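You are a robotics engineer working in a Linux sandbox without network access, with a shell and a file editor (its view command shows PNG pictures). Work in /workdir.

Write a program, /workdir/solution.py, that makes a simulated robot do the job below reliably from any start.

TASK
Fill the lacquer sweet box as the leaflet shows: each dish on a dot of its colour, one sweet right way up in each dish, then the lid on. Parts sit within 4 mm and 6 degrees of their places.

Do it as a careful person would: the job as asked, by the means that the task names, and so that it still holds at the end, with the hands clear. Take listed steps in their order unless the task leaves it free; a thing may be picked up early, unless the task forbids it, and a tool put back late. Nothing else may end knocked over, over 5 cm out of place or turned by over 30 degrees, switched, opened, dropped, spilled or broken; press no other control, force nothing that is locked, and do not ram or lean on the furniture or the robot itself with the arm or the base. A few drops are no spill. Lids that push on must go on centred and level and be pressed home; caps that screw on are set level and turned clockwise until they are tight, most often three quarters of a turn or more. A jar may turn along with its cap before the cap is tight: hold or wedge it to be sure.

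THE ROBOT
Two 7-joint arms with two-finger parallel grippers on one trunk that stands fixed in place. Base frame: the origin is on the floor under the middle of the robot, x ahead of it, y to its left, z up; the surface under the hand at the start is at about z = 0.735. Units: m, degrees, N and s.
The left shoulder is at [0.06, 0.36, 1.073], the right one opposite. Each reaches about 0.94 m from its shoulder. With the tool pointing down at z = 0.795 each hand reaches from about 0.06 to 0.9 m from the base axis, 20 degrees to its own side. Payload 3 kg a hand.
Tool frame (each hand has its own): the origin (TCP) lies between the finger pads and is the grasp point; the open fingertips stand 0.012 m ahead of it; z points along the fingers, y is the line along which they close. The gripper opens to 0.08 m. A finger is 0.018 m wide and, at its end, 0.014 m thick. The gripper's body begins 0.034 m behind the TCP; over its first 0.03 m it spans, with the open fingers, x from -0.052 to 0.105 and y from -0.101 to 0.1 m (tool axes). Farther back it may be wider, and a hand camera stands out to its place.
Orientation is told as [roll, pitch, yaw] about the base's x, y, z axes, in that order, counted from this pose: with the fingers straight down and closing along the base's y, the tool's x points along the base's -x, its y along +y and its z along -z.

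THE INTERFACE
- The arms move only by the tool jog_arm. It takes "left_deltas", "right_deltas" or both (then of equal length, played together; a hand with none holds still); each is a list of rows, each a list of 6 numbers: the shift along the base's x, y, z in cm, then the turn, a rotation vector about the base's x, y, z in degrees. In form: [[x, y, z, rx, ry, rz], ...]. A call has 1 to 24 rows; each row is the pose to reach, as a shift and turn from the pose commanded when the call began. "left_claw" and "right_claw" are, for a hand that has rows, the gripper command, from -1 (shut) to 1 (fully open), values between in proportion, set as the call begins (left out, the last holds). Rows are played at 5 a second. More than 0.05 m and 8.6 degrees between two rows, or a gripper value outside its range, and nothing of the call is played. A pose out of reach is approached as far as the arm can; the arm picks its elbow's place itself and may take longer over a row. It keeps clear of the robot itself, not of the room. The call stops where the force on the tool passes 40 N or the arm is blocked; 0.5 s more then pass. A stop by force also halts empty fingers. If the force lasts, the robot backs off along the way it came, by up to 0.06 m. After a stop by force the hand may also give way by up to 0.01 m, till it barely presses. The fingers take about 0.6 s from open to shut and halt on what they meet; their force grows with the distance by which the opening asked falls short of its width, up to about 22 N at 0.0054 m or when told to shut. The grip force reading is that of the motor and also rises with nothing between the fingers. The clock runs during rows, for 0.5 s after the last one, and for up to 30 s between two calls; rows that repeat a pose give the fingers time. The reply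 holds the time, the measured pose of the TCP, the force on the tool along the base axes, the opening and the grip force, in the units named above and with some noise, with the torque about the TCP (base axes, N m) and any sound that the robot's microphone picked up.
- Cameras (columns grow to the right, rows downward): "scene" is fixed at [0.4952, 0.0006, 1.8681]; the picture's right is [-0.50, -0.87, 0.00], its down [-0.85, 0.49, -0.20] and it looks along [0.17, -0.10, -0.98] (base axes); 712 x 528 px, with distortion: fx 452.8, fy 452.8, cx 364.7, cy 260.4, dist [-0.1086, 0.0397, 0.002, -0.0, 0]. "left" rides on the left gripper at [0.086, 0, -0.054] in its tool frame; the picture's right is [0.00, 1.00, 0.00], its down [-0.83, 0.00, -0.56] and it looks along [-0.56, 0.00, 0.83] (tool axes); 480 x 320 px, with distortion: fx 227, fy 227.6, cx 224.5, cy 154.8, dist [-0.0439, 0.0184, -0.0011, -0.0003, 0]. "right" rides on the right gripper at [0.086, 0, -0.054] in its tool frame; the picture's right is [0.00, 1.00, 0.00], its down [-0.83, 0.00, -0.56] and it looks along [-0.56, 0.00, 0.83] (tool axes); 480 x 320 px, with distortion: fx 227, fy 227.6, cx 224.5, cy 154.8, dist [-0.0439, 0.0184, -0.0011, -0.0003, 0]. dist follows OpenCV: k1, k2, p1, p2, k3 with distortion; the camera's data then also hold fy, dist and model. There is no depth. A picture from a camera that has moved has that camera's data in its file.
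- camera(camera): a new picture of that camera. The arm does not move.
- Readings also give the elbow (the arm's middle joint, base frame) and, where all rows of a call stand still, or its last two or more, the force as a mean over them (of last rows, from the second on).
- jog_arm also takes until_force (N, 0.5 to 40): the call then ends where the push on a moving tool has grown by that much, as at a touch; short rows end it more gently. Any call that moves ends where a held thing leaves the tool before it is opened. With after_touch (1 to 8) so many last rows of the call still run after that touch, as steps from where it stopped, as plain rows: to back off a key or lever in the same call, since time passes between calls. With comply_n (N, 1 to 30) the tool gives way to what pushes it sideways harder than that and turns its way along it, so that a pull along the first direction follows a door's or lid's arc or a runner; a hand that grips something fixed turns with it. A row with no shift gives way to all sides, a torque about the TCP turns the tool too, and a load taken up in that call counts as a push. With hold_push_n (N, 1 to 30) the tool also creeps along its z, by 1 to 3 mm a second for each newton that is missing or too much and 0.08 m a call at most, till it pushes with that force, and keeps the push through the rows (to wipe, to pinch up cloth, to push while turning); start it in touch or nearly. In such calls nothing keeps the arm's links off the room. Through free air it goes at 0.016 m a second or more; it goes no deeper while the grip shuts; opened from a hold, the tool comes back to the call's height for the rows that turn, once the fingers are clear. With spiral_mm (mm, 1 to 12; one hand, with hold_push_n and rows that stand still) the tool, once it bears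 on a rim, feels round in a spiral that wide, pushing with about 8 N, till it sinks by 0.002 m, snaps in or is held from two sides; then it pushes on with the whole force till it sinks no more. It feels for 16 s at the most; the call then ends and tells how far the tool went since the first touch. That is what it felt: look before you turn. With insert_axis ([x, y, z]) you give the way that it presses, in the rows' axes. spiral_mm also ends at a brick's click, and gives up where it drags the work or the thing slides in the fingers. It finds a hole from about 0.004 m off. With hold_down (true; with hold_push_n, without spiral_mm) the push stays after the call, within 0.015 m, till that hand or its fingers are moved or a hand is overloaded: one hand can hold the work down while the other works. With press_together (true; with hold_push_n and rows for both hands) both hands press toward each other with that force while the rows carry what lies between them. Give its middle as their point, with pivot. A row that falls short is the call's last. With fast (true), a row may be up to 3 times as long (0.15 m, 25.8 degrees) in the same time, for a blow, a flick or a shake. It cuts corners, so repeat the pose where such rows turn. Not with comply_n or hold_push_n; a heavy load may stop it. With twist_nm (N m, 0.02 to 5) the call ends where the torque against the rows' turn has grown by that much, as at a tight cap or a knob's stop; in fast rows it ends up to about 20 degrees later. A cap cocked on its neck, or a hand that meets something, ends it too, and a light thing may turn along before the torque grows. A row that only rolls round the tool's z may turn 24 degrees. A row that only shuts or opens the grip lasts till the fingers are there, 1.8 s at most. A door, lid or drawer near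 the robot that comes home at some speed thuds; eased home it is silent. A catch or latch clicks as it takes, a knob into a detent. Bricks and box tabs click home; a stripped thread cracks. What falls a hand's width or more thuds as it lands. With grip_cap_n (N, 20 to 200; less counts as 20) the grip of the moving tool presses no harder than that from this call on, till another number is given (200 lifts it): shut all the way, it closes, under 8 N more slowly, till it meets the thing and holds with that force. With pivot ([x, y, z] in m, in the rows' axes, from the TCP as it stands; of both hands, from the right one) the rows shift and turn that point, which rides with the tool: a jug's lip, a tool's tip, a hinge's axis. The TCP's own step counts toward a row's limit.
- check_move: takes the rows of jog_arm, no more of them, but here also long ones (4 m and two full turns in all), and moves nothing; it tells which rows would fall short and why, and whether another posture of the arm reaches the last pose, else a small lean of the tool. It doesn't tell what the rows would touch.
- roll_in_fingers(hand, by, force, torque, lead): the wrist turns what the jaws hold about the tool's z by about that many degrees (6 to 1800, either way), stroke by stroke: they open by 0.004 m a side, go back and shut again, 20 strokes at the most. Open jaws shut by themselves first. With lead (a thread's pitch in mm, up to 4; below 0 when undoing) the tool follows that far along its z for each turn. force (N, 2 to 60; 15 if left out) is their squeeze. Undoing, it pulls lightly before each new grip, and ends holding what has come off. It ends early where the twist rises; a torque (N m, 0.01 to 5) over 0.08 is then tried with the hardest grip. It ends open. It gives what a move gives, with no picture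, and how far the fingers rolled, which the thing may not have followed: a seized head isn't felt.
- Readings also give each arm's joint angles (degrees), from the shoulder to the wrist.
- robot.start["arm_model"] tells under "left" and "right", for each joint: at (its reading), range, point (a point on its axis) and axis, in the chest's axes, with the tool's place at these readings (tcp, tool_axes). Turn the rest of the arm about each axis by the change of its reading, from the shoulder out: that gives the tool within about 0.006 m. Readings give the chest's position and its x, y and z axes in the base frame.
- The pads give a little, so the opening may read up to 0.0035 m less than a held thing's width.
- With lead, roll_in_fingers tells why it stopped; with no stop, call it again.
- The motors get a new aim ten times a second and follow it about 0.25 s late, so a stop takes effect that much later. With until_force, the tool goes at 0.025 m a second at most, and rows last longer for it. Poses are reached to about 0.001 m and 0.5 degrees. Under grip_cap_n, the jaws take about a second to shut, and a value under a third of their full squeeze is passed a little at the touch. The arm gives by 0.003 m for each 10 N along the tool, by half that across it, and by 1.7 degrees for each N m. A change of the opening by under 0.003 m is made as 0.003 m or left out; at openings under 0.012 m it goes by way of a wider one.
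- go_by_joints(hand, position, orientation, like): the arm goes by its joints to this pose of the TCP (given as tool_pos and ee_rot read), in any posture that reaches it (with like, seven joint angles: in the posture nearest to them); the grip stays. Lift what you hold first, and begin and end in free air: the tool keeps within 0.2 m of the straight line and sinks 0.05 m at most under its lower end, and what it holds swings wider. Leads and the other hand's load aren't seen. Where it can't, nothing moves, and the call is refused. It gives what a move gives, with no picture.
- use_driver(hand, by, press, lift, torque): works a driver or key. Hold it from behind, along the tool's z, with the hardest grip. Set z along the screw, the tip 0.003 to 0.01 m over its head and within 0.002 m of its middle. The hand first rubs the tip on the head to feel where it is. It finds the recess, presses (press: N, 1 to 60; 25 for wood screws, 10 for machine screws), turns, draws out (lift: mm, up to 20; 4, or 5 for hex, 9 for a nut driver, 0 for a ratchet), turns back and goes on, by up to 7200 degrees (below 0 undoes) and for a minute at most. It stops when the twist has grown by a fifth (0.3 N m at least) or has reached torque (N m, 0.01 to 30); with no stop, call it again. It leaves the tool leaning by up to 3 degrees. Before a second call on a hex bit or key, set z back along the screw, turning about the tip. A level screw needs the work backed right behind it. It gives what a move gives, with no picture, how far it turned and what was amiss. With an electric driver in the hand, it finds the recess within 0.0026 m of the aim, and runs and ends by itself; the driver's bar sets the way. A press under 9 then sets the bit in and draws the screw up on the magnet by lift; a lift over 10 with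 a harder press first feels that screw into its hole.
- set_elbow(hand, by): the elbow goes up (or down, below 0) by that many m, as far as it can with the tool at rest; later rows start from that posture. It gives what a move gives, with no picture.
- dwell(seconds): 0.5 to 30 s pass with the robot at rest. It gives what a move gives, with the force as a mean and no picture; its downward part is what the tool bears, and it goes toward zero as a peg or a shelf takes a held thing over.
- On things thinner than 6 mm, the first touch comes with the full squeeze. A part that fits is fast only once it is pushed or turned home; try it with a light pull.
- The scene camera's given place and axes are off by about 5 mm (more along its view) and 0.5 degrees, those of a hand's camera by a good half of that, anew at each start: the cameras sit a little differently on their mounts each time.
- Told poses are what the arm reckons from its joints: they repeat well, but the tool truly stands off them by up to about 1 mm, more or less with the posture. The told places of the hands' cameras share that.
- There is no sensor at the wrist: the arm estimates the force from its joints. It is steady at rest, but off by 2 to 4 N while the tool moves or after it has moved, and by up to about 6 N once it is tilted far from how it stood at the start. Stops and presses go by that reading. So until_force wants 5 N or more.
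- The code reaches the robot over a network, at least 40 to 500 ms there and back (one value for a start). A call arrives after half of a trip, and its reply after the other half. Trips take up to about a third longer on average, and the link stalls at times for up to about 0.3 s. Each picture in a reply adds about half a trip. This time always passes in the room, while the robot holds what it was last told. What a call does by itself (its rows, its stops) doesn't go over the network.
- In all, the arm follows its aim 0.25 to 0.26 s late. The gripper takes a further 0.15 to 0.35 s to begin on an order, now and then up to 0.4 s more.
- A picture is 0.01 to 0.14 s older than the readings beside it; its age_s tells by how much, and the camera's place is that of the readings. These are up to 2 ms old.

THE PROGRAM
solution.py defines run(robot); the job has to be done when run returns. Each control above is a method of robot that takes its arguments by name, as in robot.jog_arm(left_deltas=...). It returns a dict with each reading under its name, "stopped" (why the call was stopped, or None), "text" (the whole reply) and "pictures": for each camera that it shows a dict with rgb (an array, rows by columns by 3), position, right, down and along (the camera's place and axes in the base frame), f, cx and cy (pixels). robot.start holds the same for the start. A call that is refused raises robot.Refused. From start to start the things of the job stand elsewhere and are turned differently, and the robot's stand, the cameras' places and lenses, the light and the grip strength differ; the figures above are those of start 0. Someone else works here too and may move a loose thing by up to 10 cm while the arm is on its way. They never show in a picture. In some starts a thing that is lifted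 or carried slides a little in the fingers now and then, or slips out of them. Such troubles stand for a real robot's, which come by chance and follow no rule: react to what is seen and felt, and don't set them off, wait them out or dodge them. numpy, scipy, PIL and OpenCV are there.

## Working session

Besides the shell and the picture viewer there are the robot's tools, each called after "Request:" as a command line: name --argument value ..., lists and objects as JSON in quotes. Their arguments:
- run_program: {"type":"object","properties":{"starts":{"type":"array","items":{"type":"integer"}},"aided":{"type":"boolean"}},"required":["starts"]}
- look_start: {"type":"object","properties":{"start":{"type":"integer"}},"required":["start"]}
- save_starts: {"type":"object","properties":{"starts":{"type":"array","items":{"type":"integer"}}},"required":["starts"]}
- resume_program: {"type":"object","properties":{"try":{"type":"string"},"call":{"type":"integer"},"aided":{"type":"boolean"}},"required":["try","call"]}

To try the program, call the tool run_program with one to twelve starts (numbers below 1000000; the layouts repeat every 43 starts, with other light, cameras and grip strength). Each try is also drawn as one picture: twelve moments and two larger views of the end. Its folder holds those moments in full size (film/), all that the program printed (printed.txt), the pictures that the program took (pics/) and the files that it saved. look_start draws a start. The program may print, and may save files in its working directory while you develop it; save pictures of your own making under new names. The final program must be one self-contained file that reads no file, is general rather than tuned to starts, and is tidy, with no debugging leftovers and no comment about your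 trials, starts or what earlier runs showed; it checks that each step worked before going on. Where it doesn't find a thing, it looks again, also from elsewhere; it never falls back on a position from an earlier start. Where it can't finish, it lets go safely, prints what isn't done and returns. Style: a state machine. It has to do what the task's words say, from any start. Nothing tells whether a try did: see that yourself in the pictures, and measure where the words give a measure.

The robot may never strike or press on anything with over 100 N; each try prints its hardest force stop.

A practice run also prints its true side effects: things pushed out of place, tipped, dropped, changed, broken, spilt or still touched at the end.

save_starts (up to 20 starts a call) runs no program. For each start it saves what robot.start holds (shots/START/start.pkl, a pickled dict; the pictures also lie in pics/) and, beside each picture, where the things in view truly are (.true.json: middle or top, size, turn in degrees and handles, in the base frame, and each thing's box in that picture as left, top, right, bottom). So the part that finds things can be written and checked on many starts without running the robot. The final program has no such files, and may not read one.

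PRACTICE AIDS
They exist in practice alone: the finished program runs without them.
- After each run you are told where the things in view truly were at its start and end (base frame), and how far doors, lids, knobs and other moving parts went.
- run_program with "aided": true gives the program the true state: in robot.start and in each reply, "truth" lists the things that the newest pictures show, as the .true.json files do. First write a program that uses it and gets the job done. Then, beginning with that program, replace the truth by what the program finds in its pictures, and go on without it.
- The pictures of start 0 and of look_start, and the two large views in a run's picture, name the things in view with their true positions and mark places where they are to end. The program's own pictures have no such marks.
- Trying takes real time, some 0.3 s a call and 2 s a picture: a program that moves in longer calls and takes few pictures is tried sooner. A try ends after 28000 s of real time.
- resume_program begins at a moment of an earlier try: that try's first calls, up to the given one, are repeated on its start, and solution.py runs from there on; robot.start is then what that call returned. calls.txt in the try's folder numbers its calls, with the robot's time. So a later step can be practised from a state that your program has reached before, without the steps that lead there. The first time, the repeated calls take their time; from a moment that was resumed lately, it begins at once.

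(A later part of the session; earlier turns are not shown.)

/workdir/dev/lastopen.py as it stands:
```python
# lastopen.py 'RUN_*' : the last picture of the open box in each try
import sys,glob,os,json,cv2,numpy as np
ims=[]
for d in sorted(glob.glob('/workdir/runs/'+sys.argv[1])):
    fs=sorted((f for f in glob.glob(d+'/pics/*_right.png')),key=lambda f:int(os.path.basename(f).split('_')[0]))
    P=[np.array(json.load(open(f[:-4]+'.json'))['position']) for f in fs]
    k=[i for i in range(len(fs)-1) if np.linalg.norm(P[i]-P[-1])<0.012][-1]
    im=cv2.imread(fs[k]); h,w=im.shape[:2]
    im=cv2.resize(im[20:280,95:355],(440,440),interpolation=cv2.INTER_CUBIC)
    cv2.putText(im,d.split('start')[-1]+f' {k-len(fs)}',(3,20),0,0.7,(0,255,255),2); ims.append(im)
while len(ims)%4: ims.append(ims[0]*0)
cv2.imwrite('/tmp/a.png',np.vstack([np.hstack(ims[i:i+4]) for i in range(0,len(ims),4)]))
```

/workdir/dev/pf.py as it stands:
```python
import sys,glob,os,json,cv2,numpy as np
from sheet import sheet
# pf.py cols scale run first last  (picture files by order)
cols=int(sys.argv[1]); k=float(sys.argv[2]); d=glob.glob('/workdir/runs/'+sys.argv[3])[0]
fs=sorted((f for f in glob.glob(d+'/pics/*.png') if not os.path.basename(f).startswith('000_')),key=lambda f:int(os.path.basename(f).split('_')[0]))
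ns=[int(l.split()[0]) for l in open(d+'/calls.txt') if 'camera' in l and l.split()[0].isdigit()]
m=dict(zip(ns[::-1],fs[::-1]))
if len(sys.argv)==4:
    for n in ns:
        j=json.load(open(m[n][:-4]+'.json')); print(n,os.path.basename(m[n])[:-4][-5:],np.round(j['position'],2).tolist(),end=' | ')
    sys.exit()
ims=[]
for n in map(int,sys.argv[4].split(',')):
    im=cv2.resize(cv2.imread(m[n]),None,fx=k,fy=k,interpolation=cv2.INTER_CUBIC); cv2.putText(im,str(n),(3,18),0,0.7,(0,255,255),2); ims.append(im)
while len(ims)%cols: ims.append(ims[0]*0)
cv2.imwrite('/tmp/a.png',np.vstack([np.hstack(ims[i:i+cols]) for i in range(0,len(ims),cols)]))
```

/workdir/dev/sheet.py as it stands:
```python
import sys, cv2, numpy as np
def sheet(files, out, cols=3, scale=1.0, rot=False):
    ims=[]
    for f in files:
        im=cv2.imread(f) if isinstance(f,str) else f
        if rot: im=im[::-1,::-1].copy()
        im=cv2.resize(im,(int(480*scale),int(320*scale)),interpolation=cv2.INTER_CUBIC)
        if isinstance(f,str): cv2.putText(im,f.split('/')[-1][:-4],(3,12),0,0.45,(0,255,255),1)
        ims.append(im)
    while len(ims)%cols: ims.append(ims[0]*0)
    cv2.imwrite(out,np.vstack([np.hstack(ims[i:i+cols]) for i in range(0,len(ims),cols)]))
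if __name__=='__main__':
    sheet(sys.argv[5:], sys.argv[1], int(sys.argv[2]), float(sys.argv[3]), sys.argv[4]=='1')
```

View /tmp/a.png

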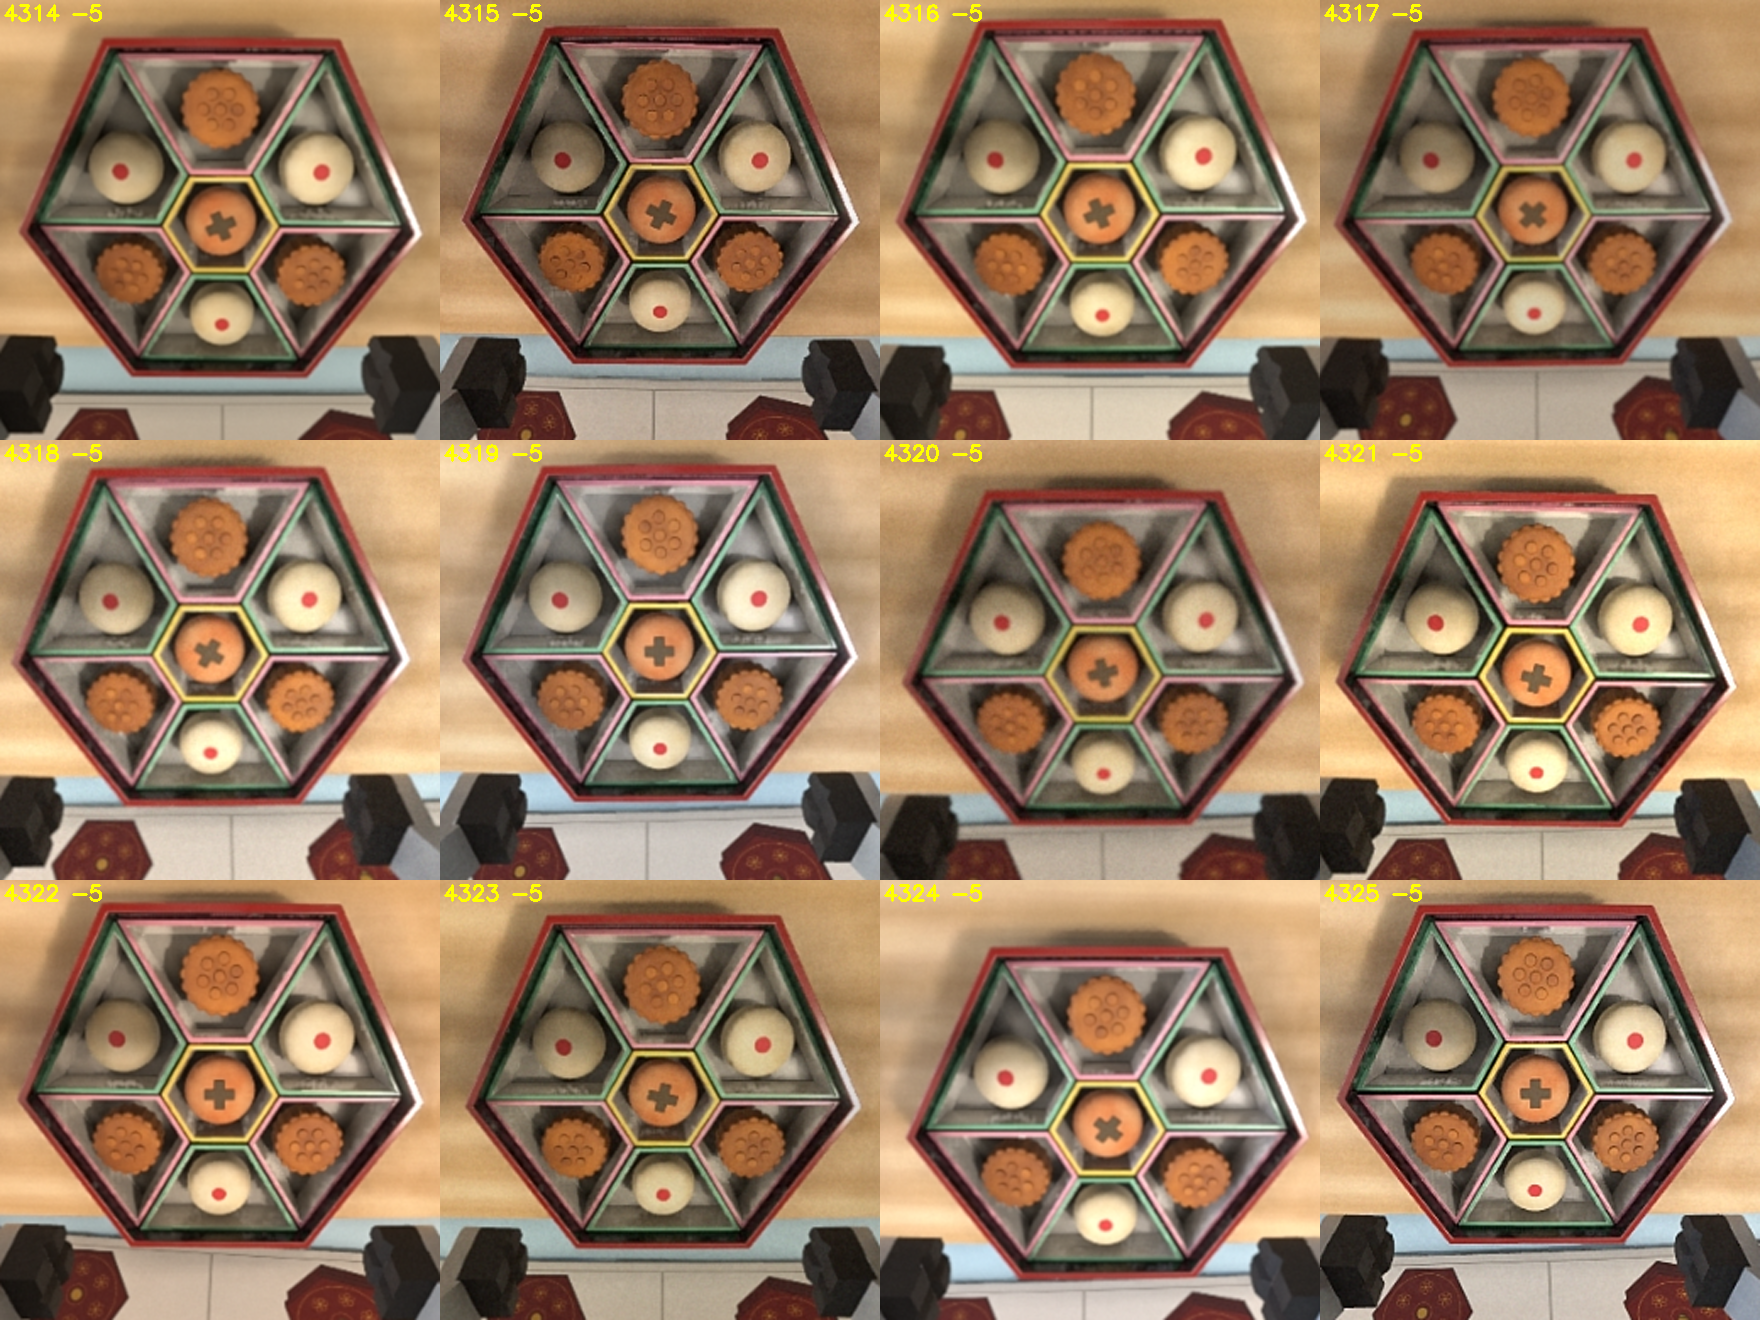

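Request:
run_program --starts '[4326,4327,4328,4329,4330,4331,4332,4333,4334,4335,4336,4337]'

```text
start 4326: the program ran to its end; ended at 977 s after 548 calls; force stops 0; side effects: none; picture: runs/045_start4326/film.png
truly, at the start (base frame, m): pink fan dish middle [0.756, 0.242, 0.761], turned -90.0 degrees; mooncake middle [0.453, -0.308, 0.754], turned -49.0 degrees; green fan dish middle [0.756, 0.1, 0.761], turned -90.0 degrees; white pastry middle [0.453, -0.155, 0.753], turned -139.0 degrees; pink fan dish middle [0.651, 0.1, 0.761], turned -90.0 degrees; mooncake middle [0.522, -0.619, 0.747], turned -8.0 degrees; green fan dish middle [0.651, 0.242, 0.761], turned -90.0 degrees; white pastry middle [0.484, -0.428, 0.759], turned -152.0 degrees; pink fan dish middle [0.546, 0.242, 0.761], turned -90.0 degrees; mooncake middle [0.527, -0.332, 0.759], turned 4.0 degrees; green fan dish middle [0.546, 0.1, 0.761], turned -90.0 degrees; white pastry middle [0.451, -0.509, 0.753], turned -86.0 degrees; yellow six-sided dish middle [0.503, -0.061, 0.761], turned 149.0 degrees; dried persimmon middle [0.522, -0.251, 0.757], turned -90.0 degrees; lacquer lid middle [0.692, -0.435, 0.768], turned -90.0 degrees; sweet box board middle [0.64, -0.13, 0.741], turned -90.0 degrees
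truly, at the end (base frame, m): green fan dish middle [0.763, -0.13, 0.767], turned 90.0 degrees; lacquer lid middle [0.699, -0.13, 0.803], turned -90.0 degrees; nine-dot tile middle [0.398, 0.56, 0.74], turned 0.0 degrees; seven-dot tile middle [0.428, 0.56, 0.74], turned 0.0 degrees; eight-dot tile middle [0.367, 0.56, 0.74], turned 0.0 degrees; six-dot tile middle [0.458, 0.56, 0.74], turned -1.0 degrees; five-dot tile middle [0.489, 0.56, 0.74], turned 0.0 degrees; one-bamboo tile middle [0.52, 0.56, 0.74], turned 0.0 degrees; four-dot tile middle [0.55, 0.56, 0.74], turned -1.0 degrees; nine-dot tile middle [0.26, 0.667, 0.74], turned -90.0 degrees; east seat drawer middle [0.55, 0.573, 0.595], slid to -0.0 (shut 0.0, open 0.115)
truly, parts that move: east seat drawer slides from 0 (shut) to 115 (open) mm: -0 at the start, -0 to -0 on the way, -0 at the end
setback: the pink part lies otherwise than thought
setback: the pastry part is not in the fingers
setback: the pastry part is not in the fingers
setback: the pastry part is not in the fingers
setback: the pastry part is not in the fingers

start 4327: the program ran to its end; ended at 829 s after 473 calls; force stops 0; side effects: none; picture: runs/045_start4327/film.png
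truly, at the start (base frame, m): pink fan dish middle [0.856, 0.242, 0.761], turned -90.0 degrees; mooncake middle [0.558, -0.373, 0.755], turned -175.0 degrees; green fan dish middle [0.875, 0.086, 0.761], turned -130.0 degrees; white pastry middle [0.574, -0.306, 0.759], turned 111.0 degrees; pink fan dish middle [0.751, 0.1, 0.761], turned -90.0 degrees; mooncake middle [0.658, -0.629, 0.747], turned 111.0 degrees; green fan dish middle [0.748, 0.257, 0.761], turned -61.0 degrees; white pastry middle [0.585, -0.105, 0.759], turned 94.0 degrees; pink fan dish middle [0.646, 0.242, 0.761], turned -90.0 degrees; mooncake middle [0.652, -0.184, 0.759], turned 35.0 degrees; green fan dish middle [0.646, 0.1, 0.761], turned -90.0 degrees; white pastry middle [0.593, -0.498, 0.759], turned -86.0 degrees; yellow six-sided dish middle [0.593, -0.024, 0.761], turned 8.0 degrees; dried persimmon middle [0.559, -0.206, 0.752], turned -150.0 degrees; lacquer lid middle [0.792, -0.435, 0.768], turned -90.0 degrees; sweet box board middle [0.74, -0.13, 0.741], turned -90.0 degrees
truly, at the end (base frame, m): green fan dish middle [0.864, -0.131, 0.767], turned 89.0 degrees; lacquer lid middle [0.799, -0.13, 0.803], turned -91.0 degrees; eight-dot tile middle [0.467, 0.56, 0.74], turned 0.0 degrees; nine-dot tile middle [0.498, 0.56, 0.74], turned 0.0 degrees; seven-dot tile middle [0.528, 0.56, 0.74], turned 0.0 degrees; six-dot tile middle [0.558, 0.56, 0.74], turned -1.0 degrees; nine-dot tile middle [0.36, 0.667, 0.74], turned -90.0 degrees; five-dot tile middle [0.589, 0.56, 0.74], turned 0.0 degrees; one-bamboo tile middle [0.62, 0.56, 0.74], turned 0.0 degrees; four-dot tile middle [0.65, 0.56, 0.74], turned -1.0 degrees; four-bamboo tile middle [0.68, 0.56, 0.74],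 turned -1.0 degrees
setback: the pastry part is not in the fingers
setback: the persimmon part lies otherwise than thought

start 4328: the program ran to its end; ended at 780 s after 442 calls; force stops 0; side effects: none; picture: runs/045_start4328/film.png
truly, at the start (base frame, m): pink fan dish middle [0.856, 0.192, 0.761], turned -90.0 degrees; mooncake middle [0.558, -0.424, 0.755], turned 91.0 degrees; green fan dish middle [0.856, 0.05, 0.761], turned -90.0 degrees; white pastry middle [0.555, -0.217, 0.754], turned -78.0 degrees; pink fan dish middle [0.751, 0.05, 0.761], turned -90.0 degrees; mooncake middle [0.552, -0.508, 0.753], turned 178.0 degrees; green fan dish middle [0.751, 0.192, 0.761], turned -90.0 degrees; white pastry middle [0.622, -0.385, 0.759], turned -2.0 degrees; pink fan dish middle [0.636, 0.228, 0.761], turned 155.0 degrees; mooncake middle [0.653, -0.244, 0.759], turned -31.0 degrees; green fan dish middle [0.616, 0.062, 0.761], turned 124.0 degrees; white pastry middle [0.637, -0.645, 0.754], turned -45.0 degrees; yellow six-sided dish middle [0.618, -0.075, 0.761], turned -90.0 degrees; dried persimmon middle [0.555, -0.306, 0.751], turned 130.0 degrees; lacquer lid middle [0.792, -0.485, 0.768], turned -90.0 degrees; sweet box board middle [0.74, -0.18, 0.741], turned -90.0 degrees
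truly, at the end (base frame, m): green fan dish middle [0.862, -0.18, 0.767], turned 90.0 degrees; lacquer lid middle [0.797, -0.181, 0.803], turned -90.0 degrees; three-dot tile middle [0.711, 0.51, 0.74], turned 1.0 degrees; nine-bamboo tile middle [0.742, 0.51, 0.74], turned 0.0 degrees; one-dot tile middle [0.772, 0.51, 0.74], turned 1.0 degrees
setback: the green part lies otherwise than thought

start 4329: the program ran to its end; ended at 837 s after 464 calls; force stops 0; side effects: none; picture: runs/045_start4329/film.png
truly, at the start (base frame, m): pink fan dish middle [0.756, 0.142, 0.761], turned -90.0 degrees; mooncake middle [0.455, -0.336, 0.754], turned -74.0 degrees; green fan dish middle [0.756, 0.0, 0.761], turned -90.0 degrees; white pastry middle [0.549, -0.209, 0.759], turned -24.0 degrees; pink fan dish middle [0.651, 0.0, 0.761], turned -90.0 degrees; mooncake middle [0.485, -0.661, 0.759], turned -106.0 degrees; green fan dish middle [0.651, 0.142, 0.761], turned -90.0 degrees; white pastry middle [0.476, -0.498, 0.759], turned 75.0 degrees; pink fan dish middle [0.546, 0.142, 0.761], turned -90.0 degrees; mooncake middle [0.522, -0.278, 0.759], turned -90.0 degrees; green fan dish middle [0.546, 0.0, 0.761], turned -90.0 degrees; white pastry middle [0.568, -0.708, 0.747], turned -149.0 degrees; yellow six-sided dish middle [0.518, -0.125, 0.761], turned -90.0 degrees; dried persimmon middle [0.539, -0.421, 0.757], turned -166.0 degrees; lacquer lid middle [0.692, -0.535, 0.768], turned -90.0 degrees; sweet box board middle [0.64, -0.23, 0.741], turned -90.0 degrees
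truly, at the end (base frame, m): pink fan dish middle [0.731, -0.289, 0.767], turned 30.0 degrees; green fan dish middle [0.763, -0.232, 0.767], turned 91.0 degrees; green fan dish middle [0.665, -0.178, 0.767], turned -150.0 degrees; green fan dish middle [0.667, -0.29, 0.767], turned -30.0 degrees; lacquer lid middle [0.698, -0.233, 0.803], turned -89.0 degrees; four-dot tile middle [0.55, 0.46, 0.74], turned -1.0 degrees; four-bamboo tile middle [0.58, 0.46, 0.74], turned -1.0 degrees; three-dot tile middle [0.611, 0.46, 0.74], turned 1.0 degrees; nine-bamboo tile middle [0.642, 0.46, 0.74], turned 0.0 degrees; one-dot tile middle [0.672, 0.46, 0.74], turned 1.0 degrees; six-dot tile middle [0.703, 0.46, 0.74], turned 1.0 degrees; six-dot tile middle [0.733, 0.46, 0.74], turned 1.0 degrees; east seat drawer middle [0.55, 0.473, 0.595], slid to -0.0 (shut 0.0, open 0.115); sweet box board middle [0.64, -0.23, 0.741], turned -90.0 degrees
truly, parts that move: east seat drawer slides from 0 (shut) to 115 (open) mm: -0 at the start, -0 to -0 on the way, -0 at the end
setback: the yellow part lies otherwise than thought
setback: the sweet and the box don't show together
setback: the pastry part left the fingers

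start 4330: the program ran to its end; ended at 717 s after 399 calls; force stops 0; side effects: none; picture: runs/045_start4330/film.png
truly, at the start (base frame, m): pink fan dish middle [0.806, 0.142, 0.761], turned -90.0 degrees; mooncake middle [0.503, -0.239, 0.754], turned 24.0 degrees; green fan dish middle [0.806, 0.0, 0.761], turned -90.0 degrees; white pastry middle [0.572, -0.205, 0.759], turned -90.0 degrees; pink fan dish middle [0.701, 0.0, 0.761], turned -90.0 degrees; mooncake middle [0.531, -0.696, 0.754], turned -167.0 degrees; green fan dish middle [0.701, 0.142, 0.761], turned -90.0 degrees; white pastry middle [0.555, -0.444, 0.759], turned -111.0 degrees; pink fan dish middle [0.596, 0.142, 0.761], turned -90.0 degrees; mooncake middle [0.572, -0.278, 0.759], turned -90.0 degrees; green fan dish middle [0.596, 0.0, 0.761], turned -90.0 degrees; white pastry middle [0.624, -0.727, 0.747], turned -39.0 degrees; yellow six-sided dish middle [0.568, -0.125, 0.761], turned -90.0 degrees; dried persimmon middle [0.572, -0.351, 0.757], turned -90.0 degrees; lacquer lid middle [0.742, -0.535, 0.768], turned -90.0 degrees; sweet box board middle [0.69, -0.23, 0.741], turned -90.0 degrees
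truly, at the end (base frame, m): green fan dish middle [0.813, -0.231, 0.767], turned 90.0 degrees; lacquer lid middle [0.748, -0.232, 0.803], turned -90.0 degrees; nine-dot tile middle [0.31, 0.567, 0.74], turned -90.0 degrees; east seat drawer middle [0.6, 0.473, 0.595], slid to -0.0 (shut 0.0, open 0.115)
truly, parts that move: east seat drawer slides from 0 (shut) to 115 (open) mm: -0 at the start, -0 to -0 on the way, -0 at the end
setback: the green part is not where it was

start 4331: the program ran to its end; ended at 773 s after 425 calls; force stops 0; side effects: none; picture: runs/045_start4331/film.png
truly, at the start (base frame, m): pink fan dish middle [0.856, 0.242, 0.761], turned -90.0 degrees; mooncake middle [0.622, -0.324, 0.759], turned -90.0 degrees; green fan dish middle [0.856, 0.1, 0.761], turned -90.0 degrees; white pastry middle [0.622, -0.105, 0.759], turned -90.0 degrees; pink fan dish middle [0.751, 0.1, 0.761], turned -90.0 degrees; mooncake middle [0.557, -0.541, 0.754], turned -100.0 degrees; green fan dish middle [0.751, 0.242, 0.761], turned -90.0 degrees; white pastry middle [0.641, -0.398, 0.759], turned -101.0 degrees; pink fan dish middle [0.634, 0.312, 0.761], turned 89.0 degrees; mooncake middle [0.622, -0.178, 0.759], turned -90.0 degrees; green fan dish middle [0.646, 0.1, 0.761], turned -90.0 degrees; white pastry middle [0.622, -0.47, 0.759], turned -90.0 degrees; yellow six-sided dish middle [0.618, -0.025, 0.761], turned -90.0 degrees; dried persimmon middle [0.578, -0.243, 0.757], turned 150.0 degrees; lacquer lid middle [0.792, -0.435, 0.768], turned -90.0 degrees; sweet box board middle [0.74, -0.13, 0.741], turned -90.0 degrees
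truly, at the end (base frame, m): green fan dish middle [0.865, -0.134, 0.767], turned 89.0 degrees; lacquer lid middle [0.801, -0.134, 0.803], turned -91.0 degrees; eight-dot tile middle [0.467, 0.56, 0.74], turned 0.0 degrees; nine-dot tile middle [0.498, 0.56, 0.74], turned 0.0 degrees; seven-dot tile middle [0.528, 0.56, 0.74], turned 0.0 degrees; six-dot tile middle [0.558, 0.56, 0.74], turned -1.0 degrees; nine-dot tile middle [0.36, 0.667, 0.74], turned -90.0 degrees; five-dot tile middle [0.589, 0.56, 0.74], turned 0.0 degrees; one-bamboo tile middle [0.62, 0.56, 0.74], turned 0.0 degrees; four-dot tile middle [0.65, 0.56, 0.74], turned -1.0 degrees; four-bamboo tile middle [0.68, 0.56, 0.74], turned -1.0 degrees; three-dot tile middle [0.711, 0.56, 0.74], turned 1.0 degrees; nine-bamboo tile middle [0.742, 0.56, 0.74], turned 0.0 degrees; one-dot tile middle [0.772, 0.56, 0.74], turned 1.0 degrees
setback: the yellow part lies otherwise than thought

start 4332: the program ran to its end; ended at 1139 s after 496 calls; force stops 0; side effects: sb cake1 on the floor; picture: runs/045_start4332/film.png
truly, at the start (base frame, m): pink fan dish middle [0.806, 0.192, 0.761], turned -90.0 degrees; mooncake middle [0.522, -0.381, 0.759], turned -176.0 degrees; green fan dish middle [0.806, 0.05, 0.761], turned -90.0 degrees; white pastry middle [0.503, -0.2, 0.753], turned 7.0 degrees; pink fan dish middle [0.701, 0.05, 0.761], turned -90.0 degrees; mooncake middle [0.58, -0.687, 0.747], turned -61.0 degrees; green fan dish middle [0.701, 0.192, 0.761], turned -90.0 degrees; white pastry middle [0.503, -0.465, 0.753], turned -155.0 degrees; pink fan dish middle [0.601, 0.237, 0.761], turned 98.0 degrees; mooncake middle [0.529, -0.283, 0.759], turned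 41.0 degrees; green fan dish middle [0.574, 0.078, 0.761], turned 154.0 degrees; white pastry middle [0.591, -0.589, 0.759], turned -75.0 degrees; yellow six-sided dish middle [0.597, -0.08, 0.761], turned -82.0 degrees; dried persimmon middle [0.503, -0.119, 0.751], turned -105.0 degrees; lacquer lid middle [0.742, -0.485, 0.768], turned -90.0 degrees; lacquer sweet box middle [0.748, -0.18, 0.77], turned -90.0 degrees
truly, at the end (base frame, m): pink fan dish middle [0.78, -0.126, 0.767], turned 150.0 degrees; mooncake middle [0.287, -0.395, 0.012], turned -177.0 degrees; green fan dish middle [0.717, -0.238, 0.767], turned -29.0 degrees; white pastry middle [0.502, -0.2, 0.753], turned 8.0 degrees; pink fan dish middle [0.684, -0.183, 0.767], turned -90.0 degrees; mooncake middle [0.681, -0.182, 0.769], turned -91.0 degrees; green fan dish middle [0.814, -0.182, 0.767], turned 91.0 degrees; white pastry middle [0.502, -0.465, 0.753], turned -155.0 degrees; pink fan dish middle [0.781, -0.237, 0.767], turned 30.0 degrees; mooncake middle [0.783, -0.123, 0.769], turned 41.0 degrees; green fan dish middle [0.716, -0.126, 0.767], turned -150.0 degrees; white pastry middle [0.591, -0.589, 0.759], turned -75.0 degrees; yellow six-sided dish middle [0.749, -0.181, 0.767], turned -90.0 degrees; dried persimmon middle [0.503, -0.119, 0.751], turned -105.0 degrees; lacquer lid middle [0.742, -0.485, 0.768], turned -90.0 degrees; eight-dot tile middle [0.417, 0.51, 0.74], turned 0.0 degrees
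setback: the mooncake part lies otherwise than thought
setback: the mooncake part is not in the fingers
setback: no mooncake part is in sight
setback: no mooncake part is in sight
setback: no mooncake part is in sight
setback: no mooncake part is in sight
not done: 1 x mooncake
not done: 3 x pastry
not done: 1 x persimmon
not done: 1 x lid

start 4333: the program ran to its end; ended at 727 s after 424 calls; force stops 0; side effects: none; picture: runs/045_start4333/film.png
truly, at the start (base frame, m): pink fan dish middle [0.756, 0.242, 0.761], turned -90.0 degrees; mooncake middle [0.453, -0.212, 0.753], turned 111.0 degrees; green fan dish middle [0.756, 0.1, 0.761], turned -90.0 degrees; white pastry middle [0.455, -0.146, 0.754], turned 98.0 degrees; pink fan dish middle [0.651, 0.1, 0.761], turned -90.0 degrees; mooncake middle [0.455, -0.509, 0.754], turned -58.0 degrees; green fan dish middle [0.651, 0.242, 0.761], turned -90.0 degrees; white pastry middle [0.544, -0.387, 0.759], turned -2.0 degrees; pink fan dish middle [0.546, 0.242, 0.761], turned -90.0 degrees; mooncake middle [0.505, -0.299, 0.759], turned 116.0 degrees; green fan dish middle [0.546, 0.1, 0.761], turned -90.0 degrees; white pastry middle [0.488, -0.61, 0.747], turned 31.0 degrees; yellow six-sided dish middle [0.488, -0.02, 0.761], turned -32.0 degrees; dried persimmon middle [0.46, -0.402, 0.753], turned -32.0 degrees; lacquer lid middle [0.692, -0.435, 0.768], turned -90.0 degrees; lacquer sweet box middle [0.698, -0.13, 0.77], turned -90.0 degrees
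truly, at the end (base frame, m): green fan dish middle [0.762, -0.132, 0.767], turned 90.0 degrees; lacquer lid middle [0.697, -0.132, 0.803], turned -90.0 degrees; nine-dot tile middle [0.398, 0.56, 0.74], turned 0.0 degrees; seven-dot tile middle [0.428, 0.56, 0.74], turned 0.0 degrees; eight-dot tile middle [0.367, 0.56, 0.74], turned 0.0 degrees; six-dot tile middle [0.458, 0.56, 0.74], turned -1.0 degrees; five-dot tile middle [0.489, 0.56, 0.74], turned 0.0 degrees; one-bamboo tile middle [0.52, 0.56, 0.74], turned 0.0 degrees; nine-dot tile middle [0.26, 0.667, 0.74], turned -90.0 degrees; east seat drawer middle [0.55, 0.573, 0.595], slid to -0.0 (shut 0.0, open 0.115)
truly, parts that move: east seat drawer slides from 0 (shut) to 115 (open) mm: -0 at the start, -0 to -0 on the way, -0 at the end
setback: the pink part lies otherwise than thought
setback: the persimmon part lies otherwise than thought

start 4334: the program ran to its end; ended at 774 s after 366 calls; force stops 0; side effects: none; picture: runs/045_start4334/film.png
truly, at the start (base frame, m): pink fan dish middle [0.756, 0.142, 0.761], turned -90.0 degrees; mooncake middle [0.484, -0.414, 0.759], turned -106.0 degrees; green fan dish middle [0.756, 0.0, 0.761], turned -90.0 degrees; white pastry middle [0.475, 0.058, 0.759], turned -6.0 degrees; pink fan dish middle [0.651, 0.0, 0.761], turned -90.0 degrees; mooncake middle [0.478, -0.645, 0.759], turned 21.0 degrees; green fan dish middle [0.651, 0.142, 0.761], turned -90.0 degrees; white pastry middle [0.522, -0.497, 0.759], turned -90.0 degrees; pink fan dish middle [0.542, 0.2, 0.761], turned 27.0 degrees; mooncake middle [0.552, -0.221, 0.759], turned -142.0 degrees; green fan dish middle [0.546, 0.0, 0.761], turned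 -90.0 degrees; white pastry middle [0.456, -0.531, 0.754], turned -168.0 degrees; yellow six-sided dish middle [0.518, -0.125, 0.761], turned -90.0 degrees; dried persimmon middle [0.455, -0.265, 0.751], turned -87.0 degrees; lacquer lid middle [0.692, -0.535, 0.768], turned -90.0 degrees; lacquer sweet box middle [0.698, -0.23, 0.77], turned -90.0 degrees
truly, at the end (base frame, m): pink fan dish middle [0.732, -0.176, 0.767], turned 150.0 degrees; green fan dish middle [0.765, -0.232, 0.767], turned 90.0 degrees; green fan dish middle [0.667, -0.177, 0.767], turned -150.0 degrees; green fan dish middle [0.668, -0.288, 0.767], turned -30.0 degrees; lacquer lid middle [0.7, -0.233, 0.803], turned -91.0 degrees; nine-dot tile middle [0.398, 0.46, 0.74], turned 0.0 degrees; seven-dot tile middle [0.428, 0.46, 0.74], turned 0.0 degrees; eight-dot tile middle [0.367, 0.46, 0.74], turned 0.0 degrees; six-dot tile middle [0.458, 0.46, 0.74], turned -1.0 degrees; five-dot tile middle [0.489, 0.46, 0.74], turned 0.0 degrees; one-bamboo tile middle [0.519, 0.46, 0.74], turned 0.0 degrees; four-dot tile middle [0.55, 0.46, 0.74], turned -1.0 degrees; nine-dot tile middle [0.26, 0.567, 0.74], turned -90.0 degrees; four-bamboo tile middle [0.58, 0.46, 0.74], turned -1.0 degrees; three-dot tile middle [0.611, 0.46, 0.74], turned 1.0 degrees; nine-bamboo tile middle [0.642, 0.46, 0.74], turned 0.0 degrees
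setback: the pink part lies otherwise than thought

start 4335: the program ran to its end; ended at 1753 s after 827 calls; force stops 0; side effects: none; picture: runs/045_start4335/film.png
truly, at the start (base frame, m): pink fan dish middle [0.756, 0.242, 0.761], turned -90.0 degrees; mooncake middle [0.508, -0.407, 0.759], turned 163.0 degrees; green fan dish middle [0.756, 0.1, 0.761], turned -90.0 degrees; white pastry middle [0.457, 0.2, 0.754], turned 30.0 degrees; pink fan dish middle [0.651, 0.1, 0.761], turned -90.0 degrees; mooncake middle [0.459, -0.536, 0.755], turned -157.0 degrees; green fan dish middle [0.651, 0.242, 0.761], turned -90.0 degrees; white pastry middle [0.454, -0.323, 0.753], turned 14.0 degrees; pink fan dish middle [0.546, 0.242, 0.761], turned -90.0 degrees; mooncake middle [0.454, -0.258, 0.754], turned 173.0 degrees; green fan dish middle [0.546, 0.1, 0.761], turned -90.0 degrees; white pastry middle [0.537, -0.633, 0.747], turned -73.0 degrees; yellow six-sided dish middle [0.539, -0.037, 0.761], turned -179.0 degrees; dried persimmon middle [0.522, -0.251, 0.757], turned -90.0 degrees; lacquer lid middle [0.692, -0.435, 0.768], turned -90.0 degrees; lacquer sweet box middle [0.698, -0.13, 0.77], turned -90.0 degrees
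truly, at the end (base frame, m): green fan dish middle [0.763, -0.132, 0.767], turned 89.0 degrees; lacquer lid middle [0.697, -0.132, 0.803], turned -90.0 degrees; nine-dot tile middle [0.398, 0.56, 0.74], turned 0.0 degrees; seven-dot tile middle [0.428, 0.56, 0.74], turned 0.0 degrees; eight-dot tile middle [0.367, 0.56, 0.74], turned 0.0 degrees; six-dot tile middle [0.458, 0.56, 0.74], turned -1.0 degrees; five-dot tile middle [0.489, 0.56, 0.74], turned 0.0 degrees; one-bamboo tile middle [0.519, 0.56, 0.74], turned 0.0 degrees; four-dot tile middle [0.55, 0.56, 0.74], turned -1.0 degrees; nine-dot tile middle [0.26, 0.667, 0.74], turned -90.0 degrees; east seat drawer middle [0.55, 0.573, 0.595], slid to -0.0 (shut 0.0, open 0.115)
truly, parts that move: east seat drawer slides from 0 (shut) to 115 (open) mm: -0 at the start, -0 to -0 on the way, -0 at the end
setback: the green part is not where it was
setback: the pastry part is not in the fingers
setback: the mooncake part lies otherwise than thought
setback: no pastry part is in sight
setback: no pastry part is in sight
setback: no pastry part is in sight
setback: no pastry part is in sight
setback: a fallen pastry had to be picked up
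setback: the persimmon part is not where it was

start 4336: the program ran to its end; ended at 747 s after 404 calls; force stops 0; side effects: none; picture: runs/045_start4336/film.png
truly, at the start (base frame, m): pink fan dish middle [0.856, 0.242, 0.761], turned -90.0 degrees; mooncake middle [0.622, -0.324, 0.759], turned -90.0 degrees; green fan dish middle [0.856, 0.1, 0.761], turned -90.0 degrees; white pastry middle [0.618, -0.163, 0.759], turned -159.0 degrees; pink fan dish middle [0.751, 0.1, 0.761], turned -90.0 degrees; mooncake middle [0.645, -0.546, 0.759], turned 170.0 degrees; green fan dish middle [0.734, 0.271, 0.761], turned 70.0 degrees; white pastry middle [0.622, -0.397, 0.759], turned -90.0 degrees; pink fan dish middle [0.63, 0.241, 0.761], turned 101.0 degrees; mooncake middle [0.56, -0.247, 0.755], turned -90.0 degrees; green fan dish middle [0.646, 0.1, 0.761], turned -90.0 degrees; white pastry middle [0.551, -0.44, 0.753], turned 104.0 degrees; yellow six-sided dish middle [0.618, -0.025, 0.761], turned -90.0 degrees; dried persimmon middle [0.652, -0.254, 0.757], turned 86.0 degrees; lacquer lid middle [0.792, -0.435, 0.768], turned -90.0 degrees; sweet box board middle [0.74, -0.13, 0.741], turned -90.0 degrees
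truly, at the end (base frame, m): green fan dish middle [0.863, -0.13, 0.767], turned 90.0 degrees; lacquer lid middle [0.798, -0.13, 0.803], turned -90.0 degrees

start 4337: the program ran to its end; ended at 769 s after 425 calls; force stops 0; side effects: none; picture: runs/045_start4337/film.png
truly, at the start (base frame, m): pink fan dish middle [0.806, 0.092, 0.761], turned -90.0 degrees; mooncake middle [0.505, -0.578, 0.754], turned -98.0 degrees; green fan dish middle [0.806, -0.05, 0.761], turned -90.0 degrees; white pastry middle [0.572, -0.255, 0.759], turned -90.0 degrees; pink fan dish middle [0.701, -0.05, 0.761], turned -90.0 degrees; mooncake middle [0.502, -0.662, 0.753], turned 178.0 degrees; green fan dish middle [0.701, 0.092, 0.761], turned -90.0 degrees; white pastry middle [0.548, -0.491, 0.759], turned -110.0 degrees; pink fan dish middle [0.596, 0.092, 0.761], turned -90.0 degrees; mooncake middle [0.607, -0.317, 0.759], turned 175.0 degrees; green fan dish middle [0.575, -0.047, 0.761], turned 128.0 degrees; white pastry middle [0.582, -0.688, 0.759], turned 49.0 degrees; yellow six-sided dish middle [0.568, -0.175, 0.761], turned -90.0 degrees; dried persimmon middle [0.559, -0.414, 0.757], turned -166.0 degrees; lacquer lid middle [0.742, -0.585, 0.768], turned -90.0 degrees; sweet box board middle [0.69, -0.28, 0.741], turned -90.0 degrees
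truly, at the end (base frame, m): pink fan dish middle [0.78, -0.34, 0.767], turned 31.0 degrees; green fan dish middle [0.715, -0.341, 0.767], turned -29.0 degrees; green fan dish middle [0.714, -0.229, 0.767], turned -149.0 degrees; green fan dish middle [0.812, -0.284, 0.767], turned 91.0 degrees; lacquer lid middle [0.746, -0.285, 0.803], turned -90.0 degrees; eight-dot tile middle [0.417, 0.41, 0.74], turned 0.0 degrees; nine-dot tile middle [0.448, 0.41, 0.74], turned 0.0 degrees; nine-dot tile middle [0.31, 0.517, 0.74], turned -90.0 degrees; seven-dot tile middle [0.478, 0.41, 0.74], turned 0.0 degrees; six-dot tile middle [0.508, 0.41, 0.74], turned -1.0 degrees; five-dot tile middle [0.539, 0.41, 0.74], turned 0.0 degrees; one-bamboo tile middle [0.569, 0.41, 0.74], turned 0.0 degrees; four-dot tile middle [0.6, 0.41, 0.74], turned -1.0 degrees; four-bamboo tile middle [0.63, 0.41, 0.74], turned -1.0 degrees; nine-bamboo tile middle [0.461, 0.737, 0.732], turned -100.0 degrees; sweet box board middle [0.69, -0.28, 0.741], turned -90.0 degrees
setback: the lid does not show in the hand
setback: a fallen lid had to be picked up
```

```bash
cd /workdir; cmp solution.py runs/045_start4332/solution.py && echo same; python dev/lastopen.py '045_*'; cp /tmp/a.png /tmp/b.png; cd dev; python pf.py 4 1 045_start4332 | tr '|' '\n' | sed -n 52,84p | tr '\n' '|'
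```

```text
same
 226 right [0.68, -0.18, 1.01] | 228 right [0.68, -0.18, 1.01] | 230 right [0.5, -0.71, 0.9] | 232 right [0.5, -0.71, 0.85] | 235 right [0.46, -0.44, 0.91] | 237 right [0.46, -0.44, 0.86] | 243 right [0.46, -0.44, 0.89] | 244 right [0.46, -0.44, 0.89] | 251 right [0.5, 0.17, 1.05] | 253 right [0.52, -0.06, 1.05] | 255 right [0.51, -0.33, 1.05] | 257 right [0.52, -0.6, 1.05] | 259 right [0.64, -0.54, 1.04] | 261 right [0.63, -0.2, 1.04] | 263 right [0.63, 0.03, 1.04] | 265 right [0.6, 0.14, 1.02] | 267 right [0.68, -0.18, 1.0] | 269 right [0.68, -0.18, 1.01] | 271 right [0.75, -0.25, 1.0] | 273 right [0.81, -0.19, 1.01] | 277 right [0.72, -0.12, 1.01] | 279 right [0.62, -0.13, 0.91] | 281 right [0.56, -0.24, 0.92] | 283 right [0.67, -0.3, 0.92] | 285 right [0.73, -0.2, 0.91] | 289 right [0.61, -0.08, 0.92] | 291 right [0.56, -0.19, 0.92] | 293 right [0.66, -0.24, 0.92] | 295 right [0.72, -0.13, 0.91] | 297 right [0.47, -0.74, 0.9] | 299 right [0.47, -0.74, 0.85] | 305 right [0.6, -0.2, 0.89] | 312 right [0.68, -0.18, 1.01] |
```

View /tmp/b.png

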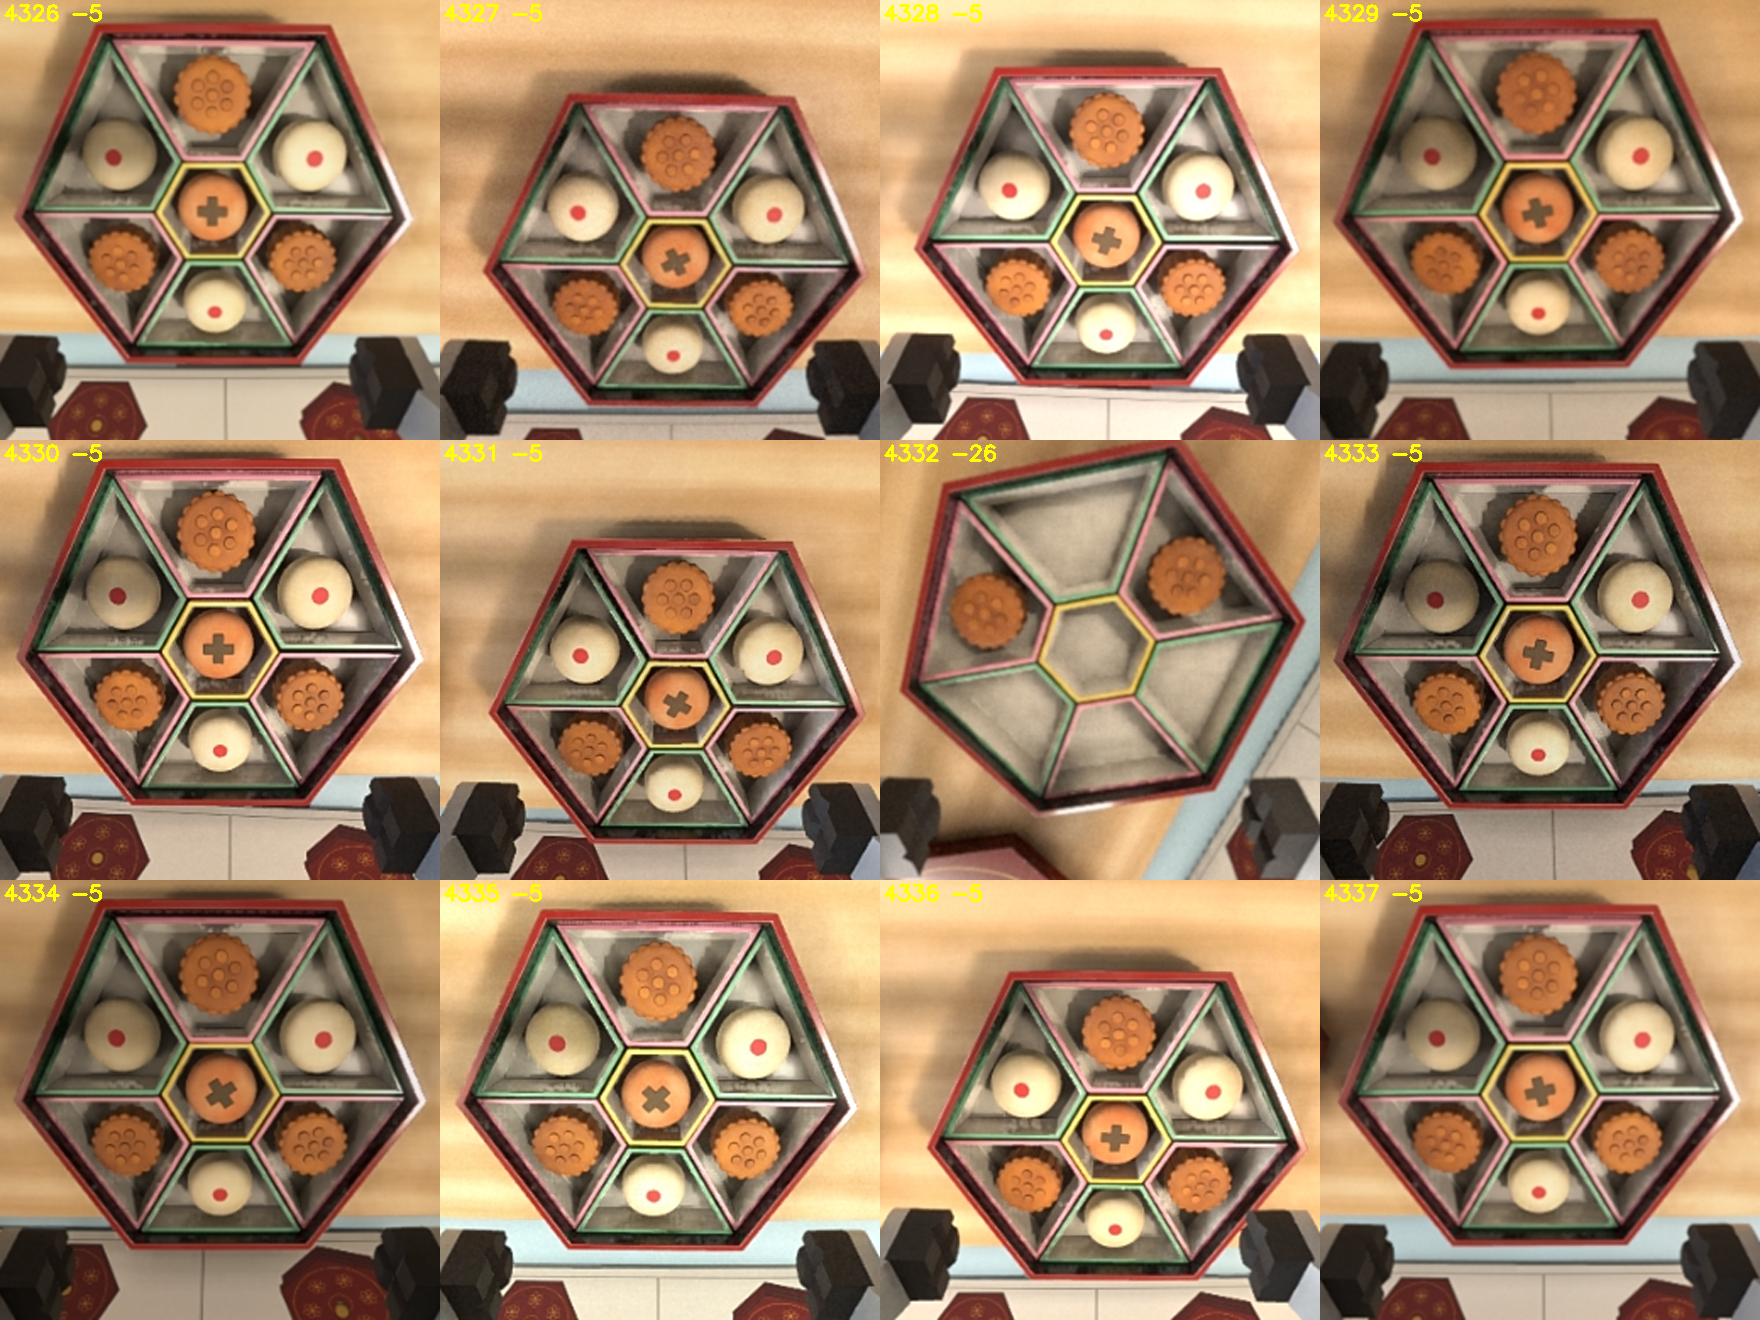

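```bash
cd /workdir/dev; python pf.py 3 1 045_start4332 235,237,243,244,255,257; sed -n 232,252p ../runs/045_start4332/calls.txt | cut -c1-120
```

```text
232 527.4 s camera
233 531.3 s jog_arm
234 534.2 s jog_arm
235 534.8 s camera
236 536.6 s jog_arm
237 537.2 s camera
238 539.0 s jog_arm
239 541.7 s jog_arm
240 543.9 s jog_arm
241 546.1 s jog_arm
242 547.7 s jog_arm
243 548.4 s camera
244 549.0 s camera
245 550.8 s jog_arm
246 552.4 s jog_arm
247 555.0 s jog_arm
248 557.2 s jog_arm
249 558.8 s jog_arm
250 562.9 s jog_arm
251 563.4 s camera
252 566.0 s jog_arm
```

View /tmp/a.png

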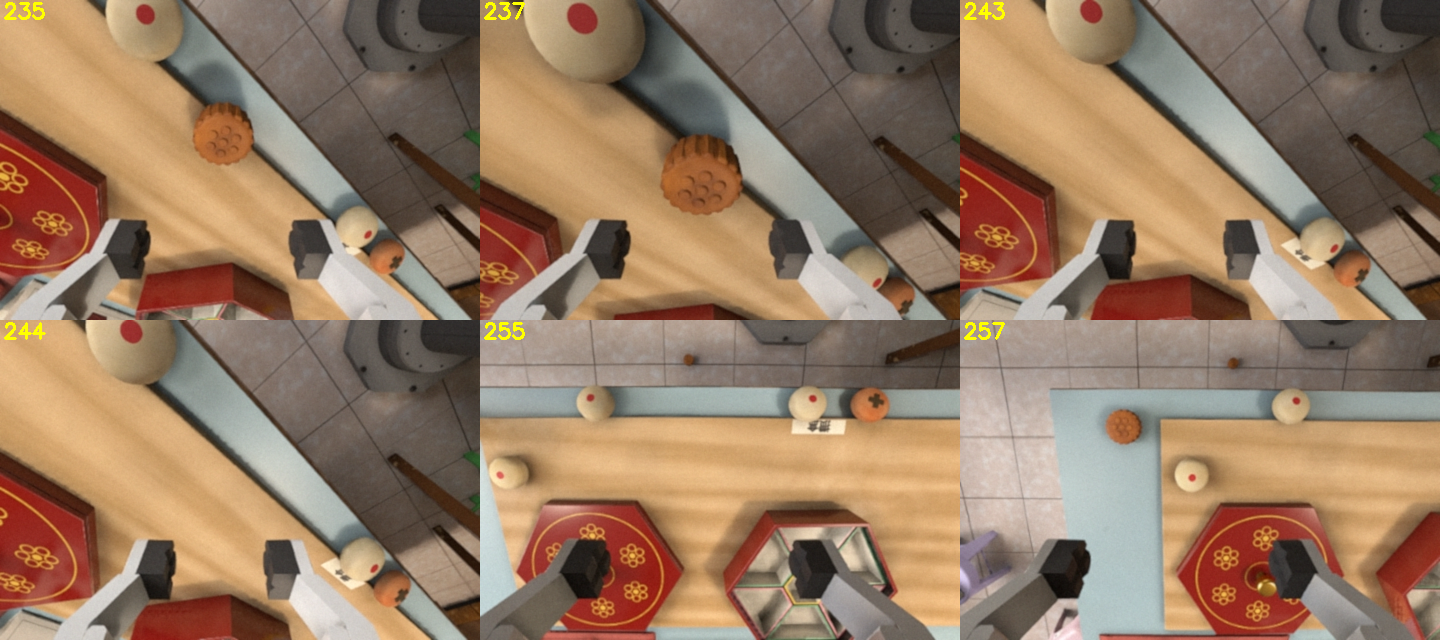

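```bash
cd /workdir; cp solution.py /tmp/final_044.py; cat > solution.py <<'EOF'
def show(r):
    T=r.get('truth') or []
    T=T['things'] if isinstance(T,dict) else T
    print({k:r.get(k) for k in ('clock','right_tool_pos','right_ee_rot','right_opening','right_finger_force','stopped')}, [l for l in r['text'].splitlines() if 'ound' in l or 'thud' in l])
    print('   ',[(t['centre'],t.get('tilt')) for t in T if t['name']=='mooncake'])
def run(robot):
    show(robot.start)
    show(robot.camera(camera='right'))
    z=robot.start['right_tool_pos'][2]; d=100*(0.838-z)
    show(robot.jog_arm(right_deltas=[[0,0,d*k/4,0,0,0] for k in (1,2,3,4,4)]))
    for _ in range(3): show(robot.camera(camera='right'))
EOF
```

```text
(no output)
```

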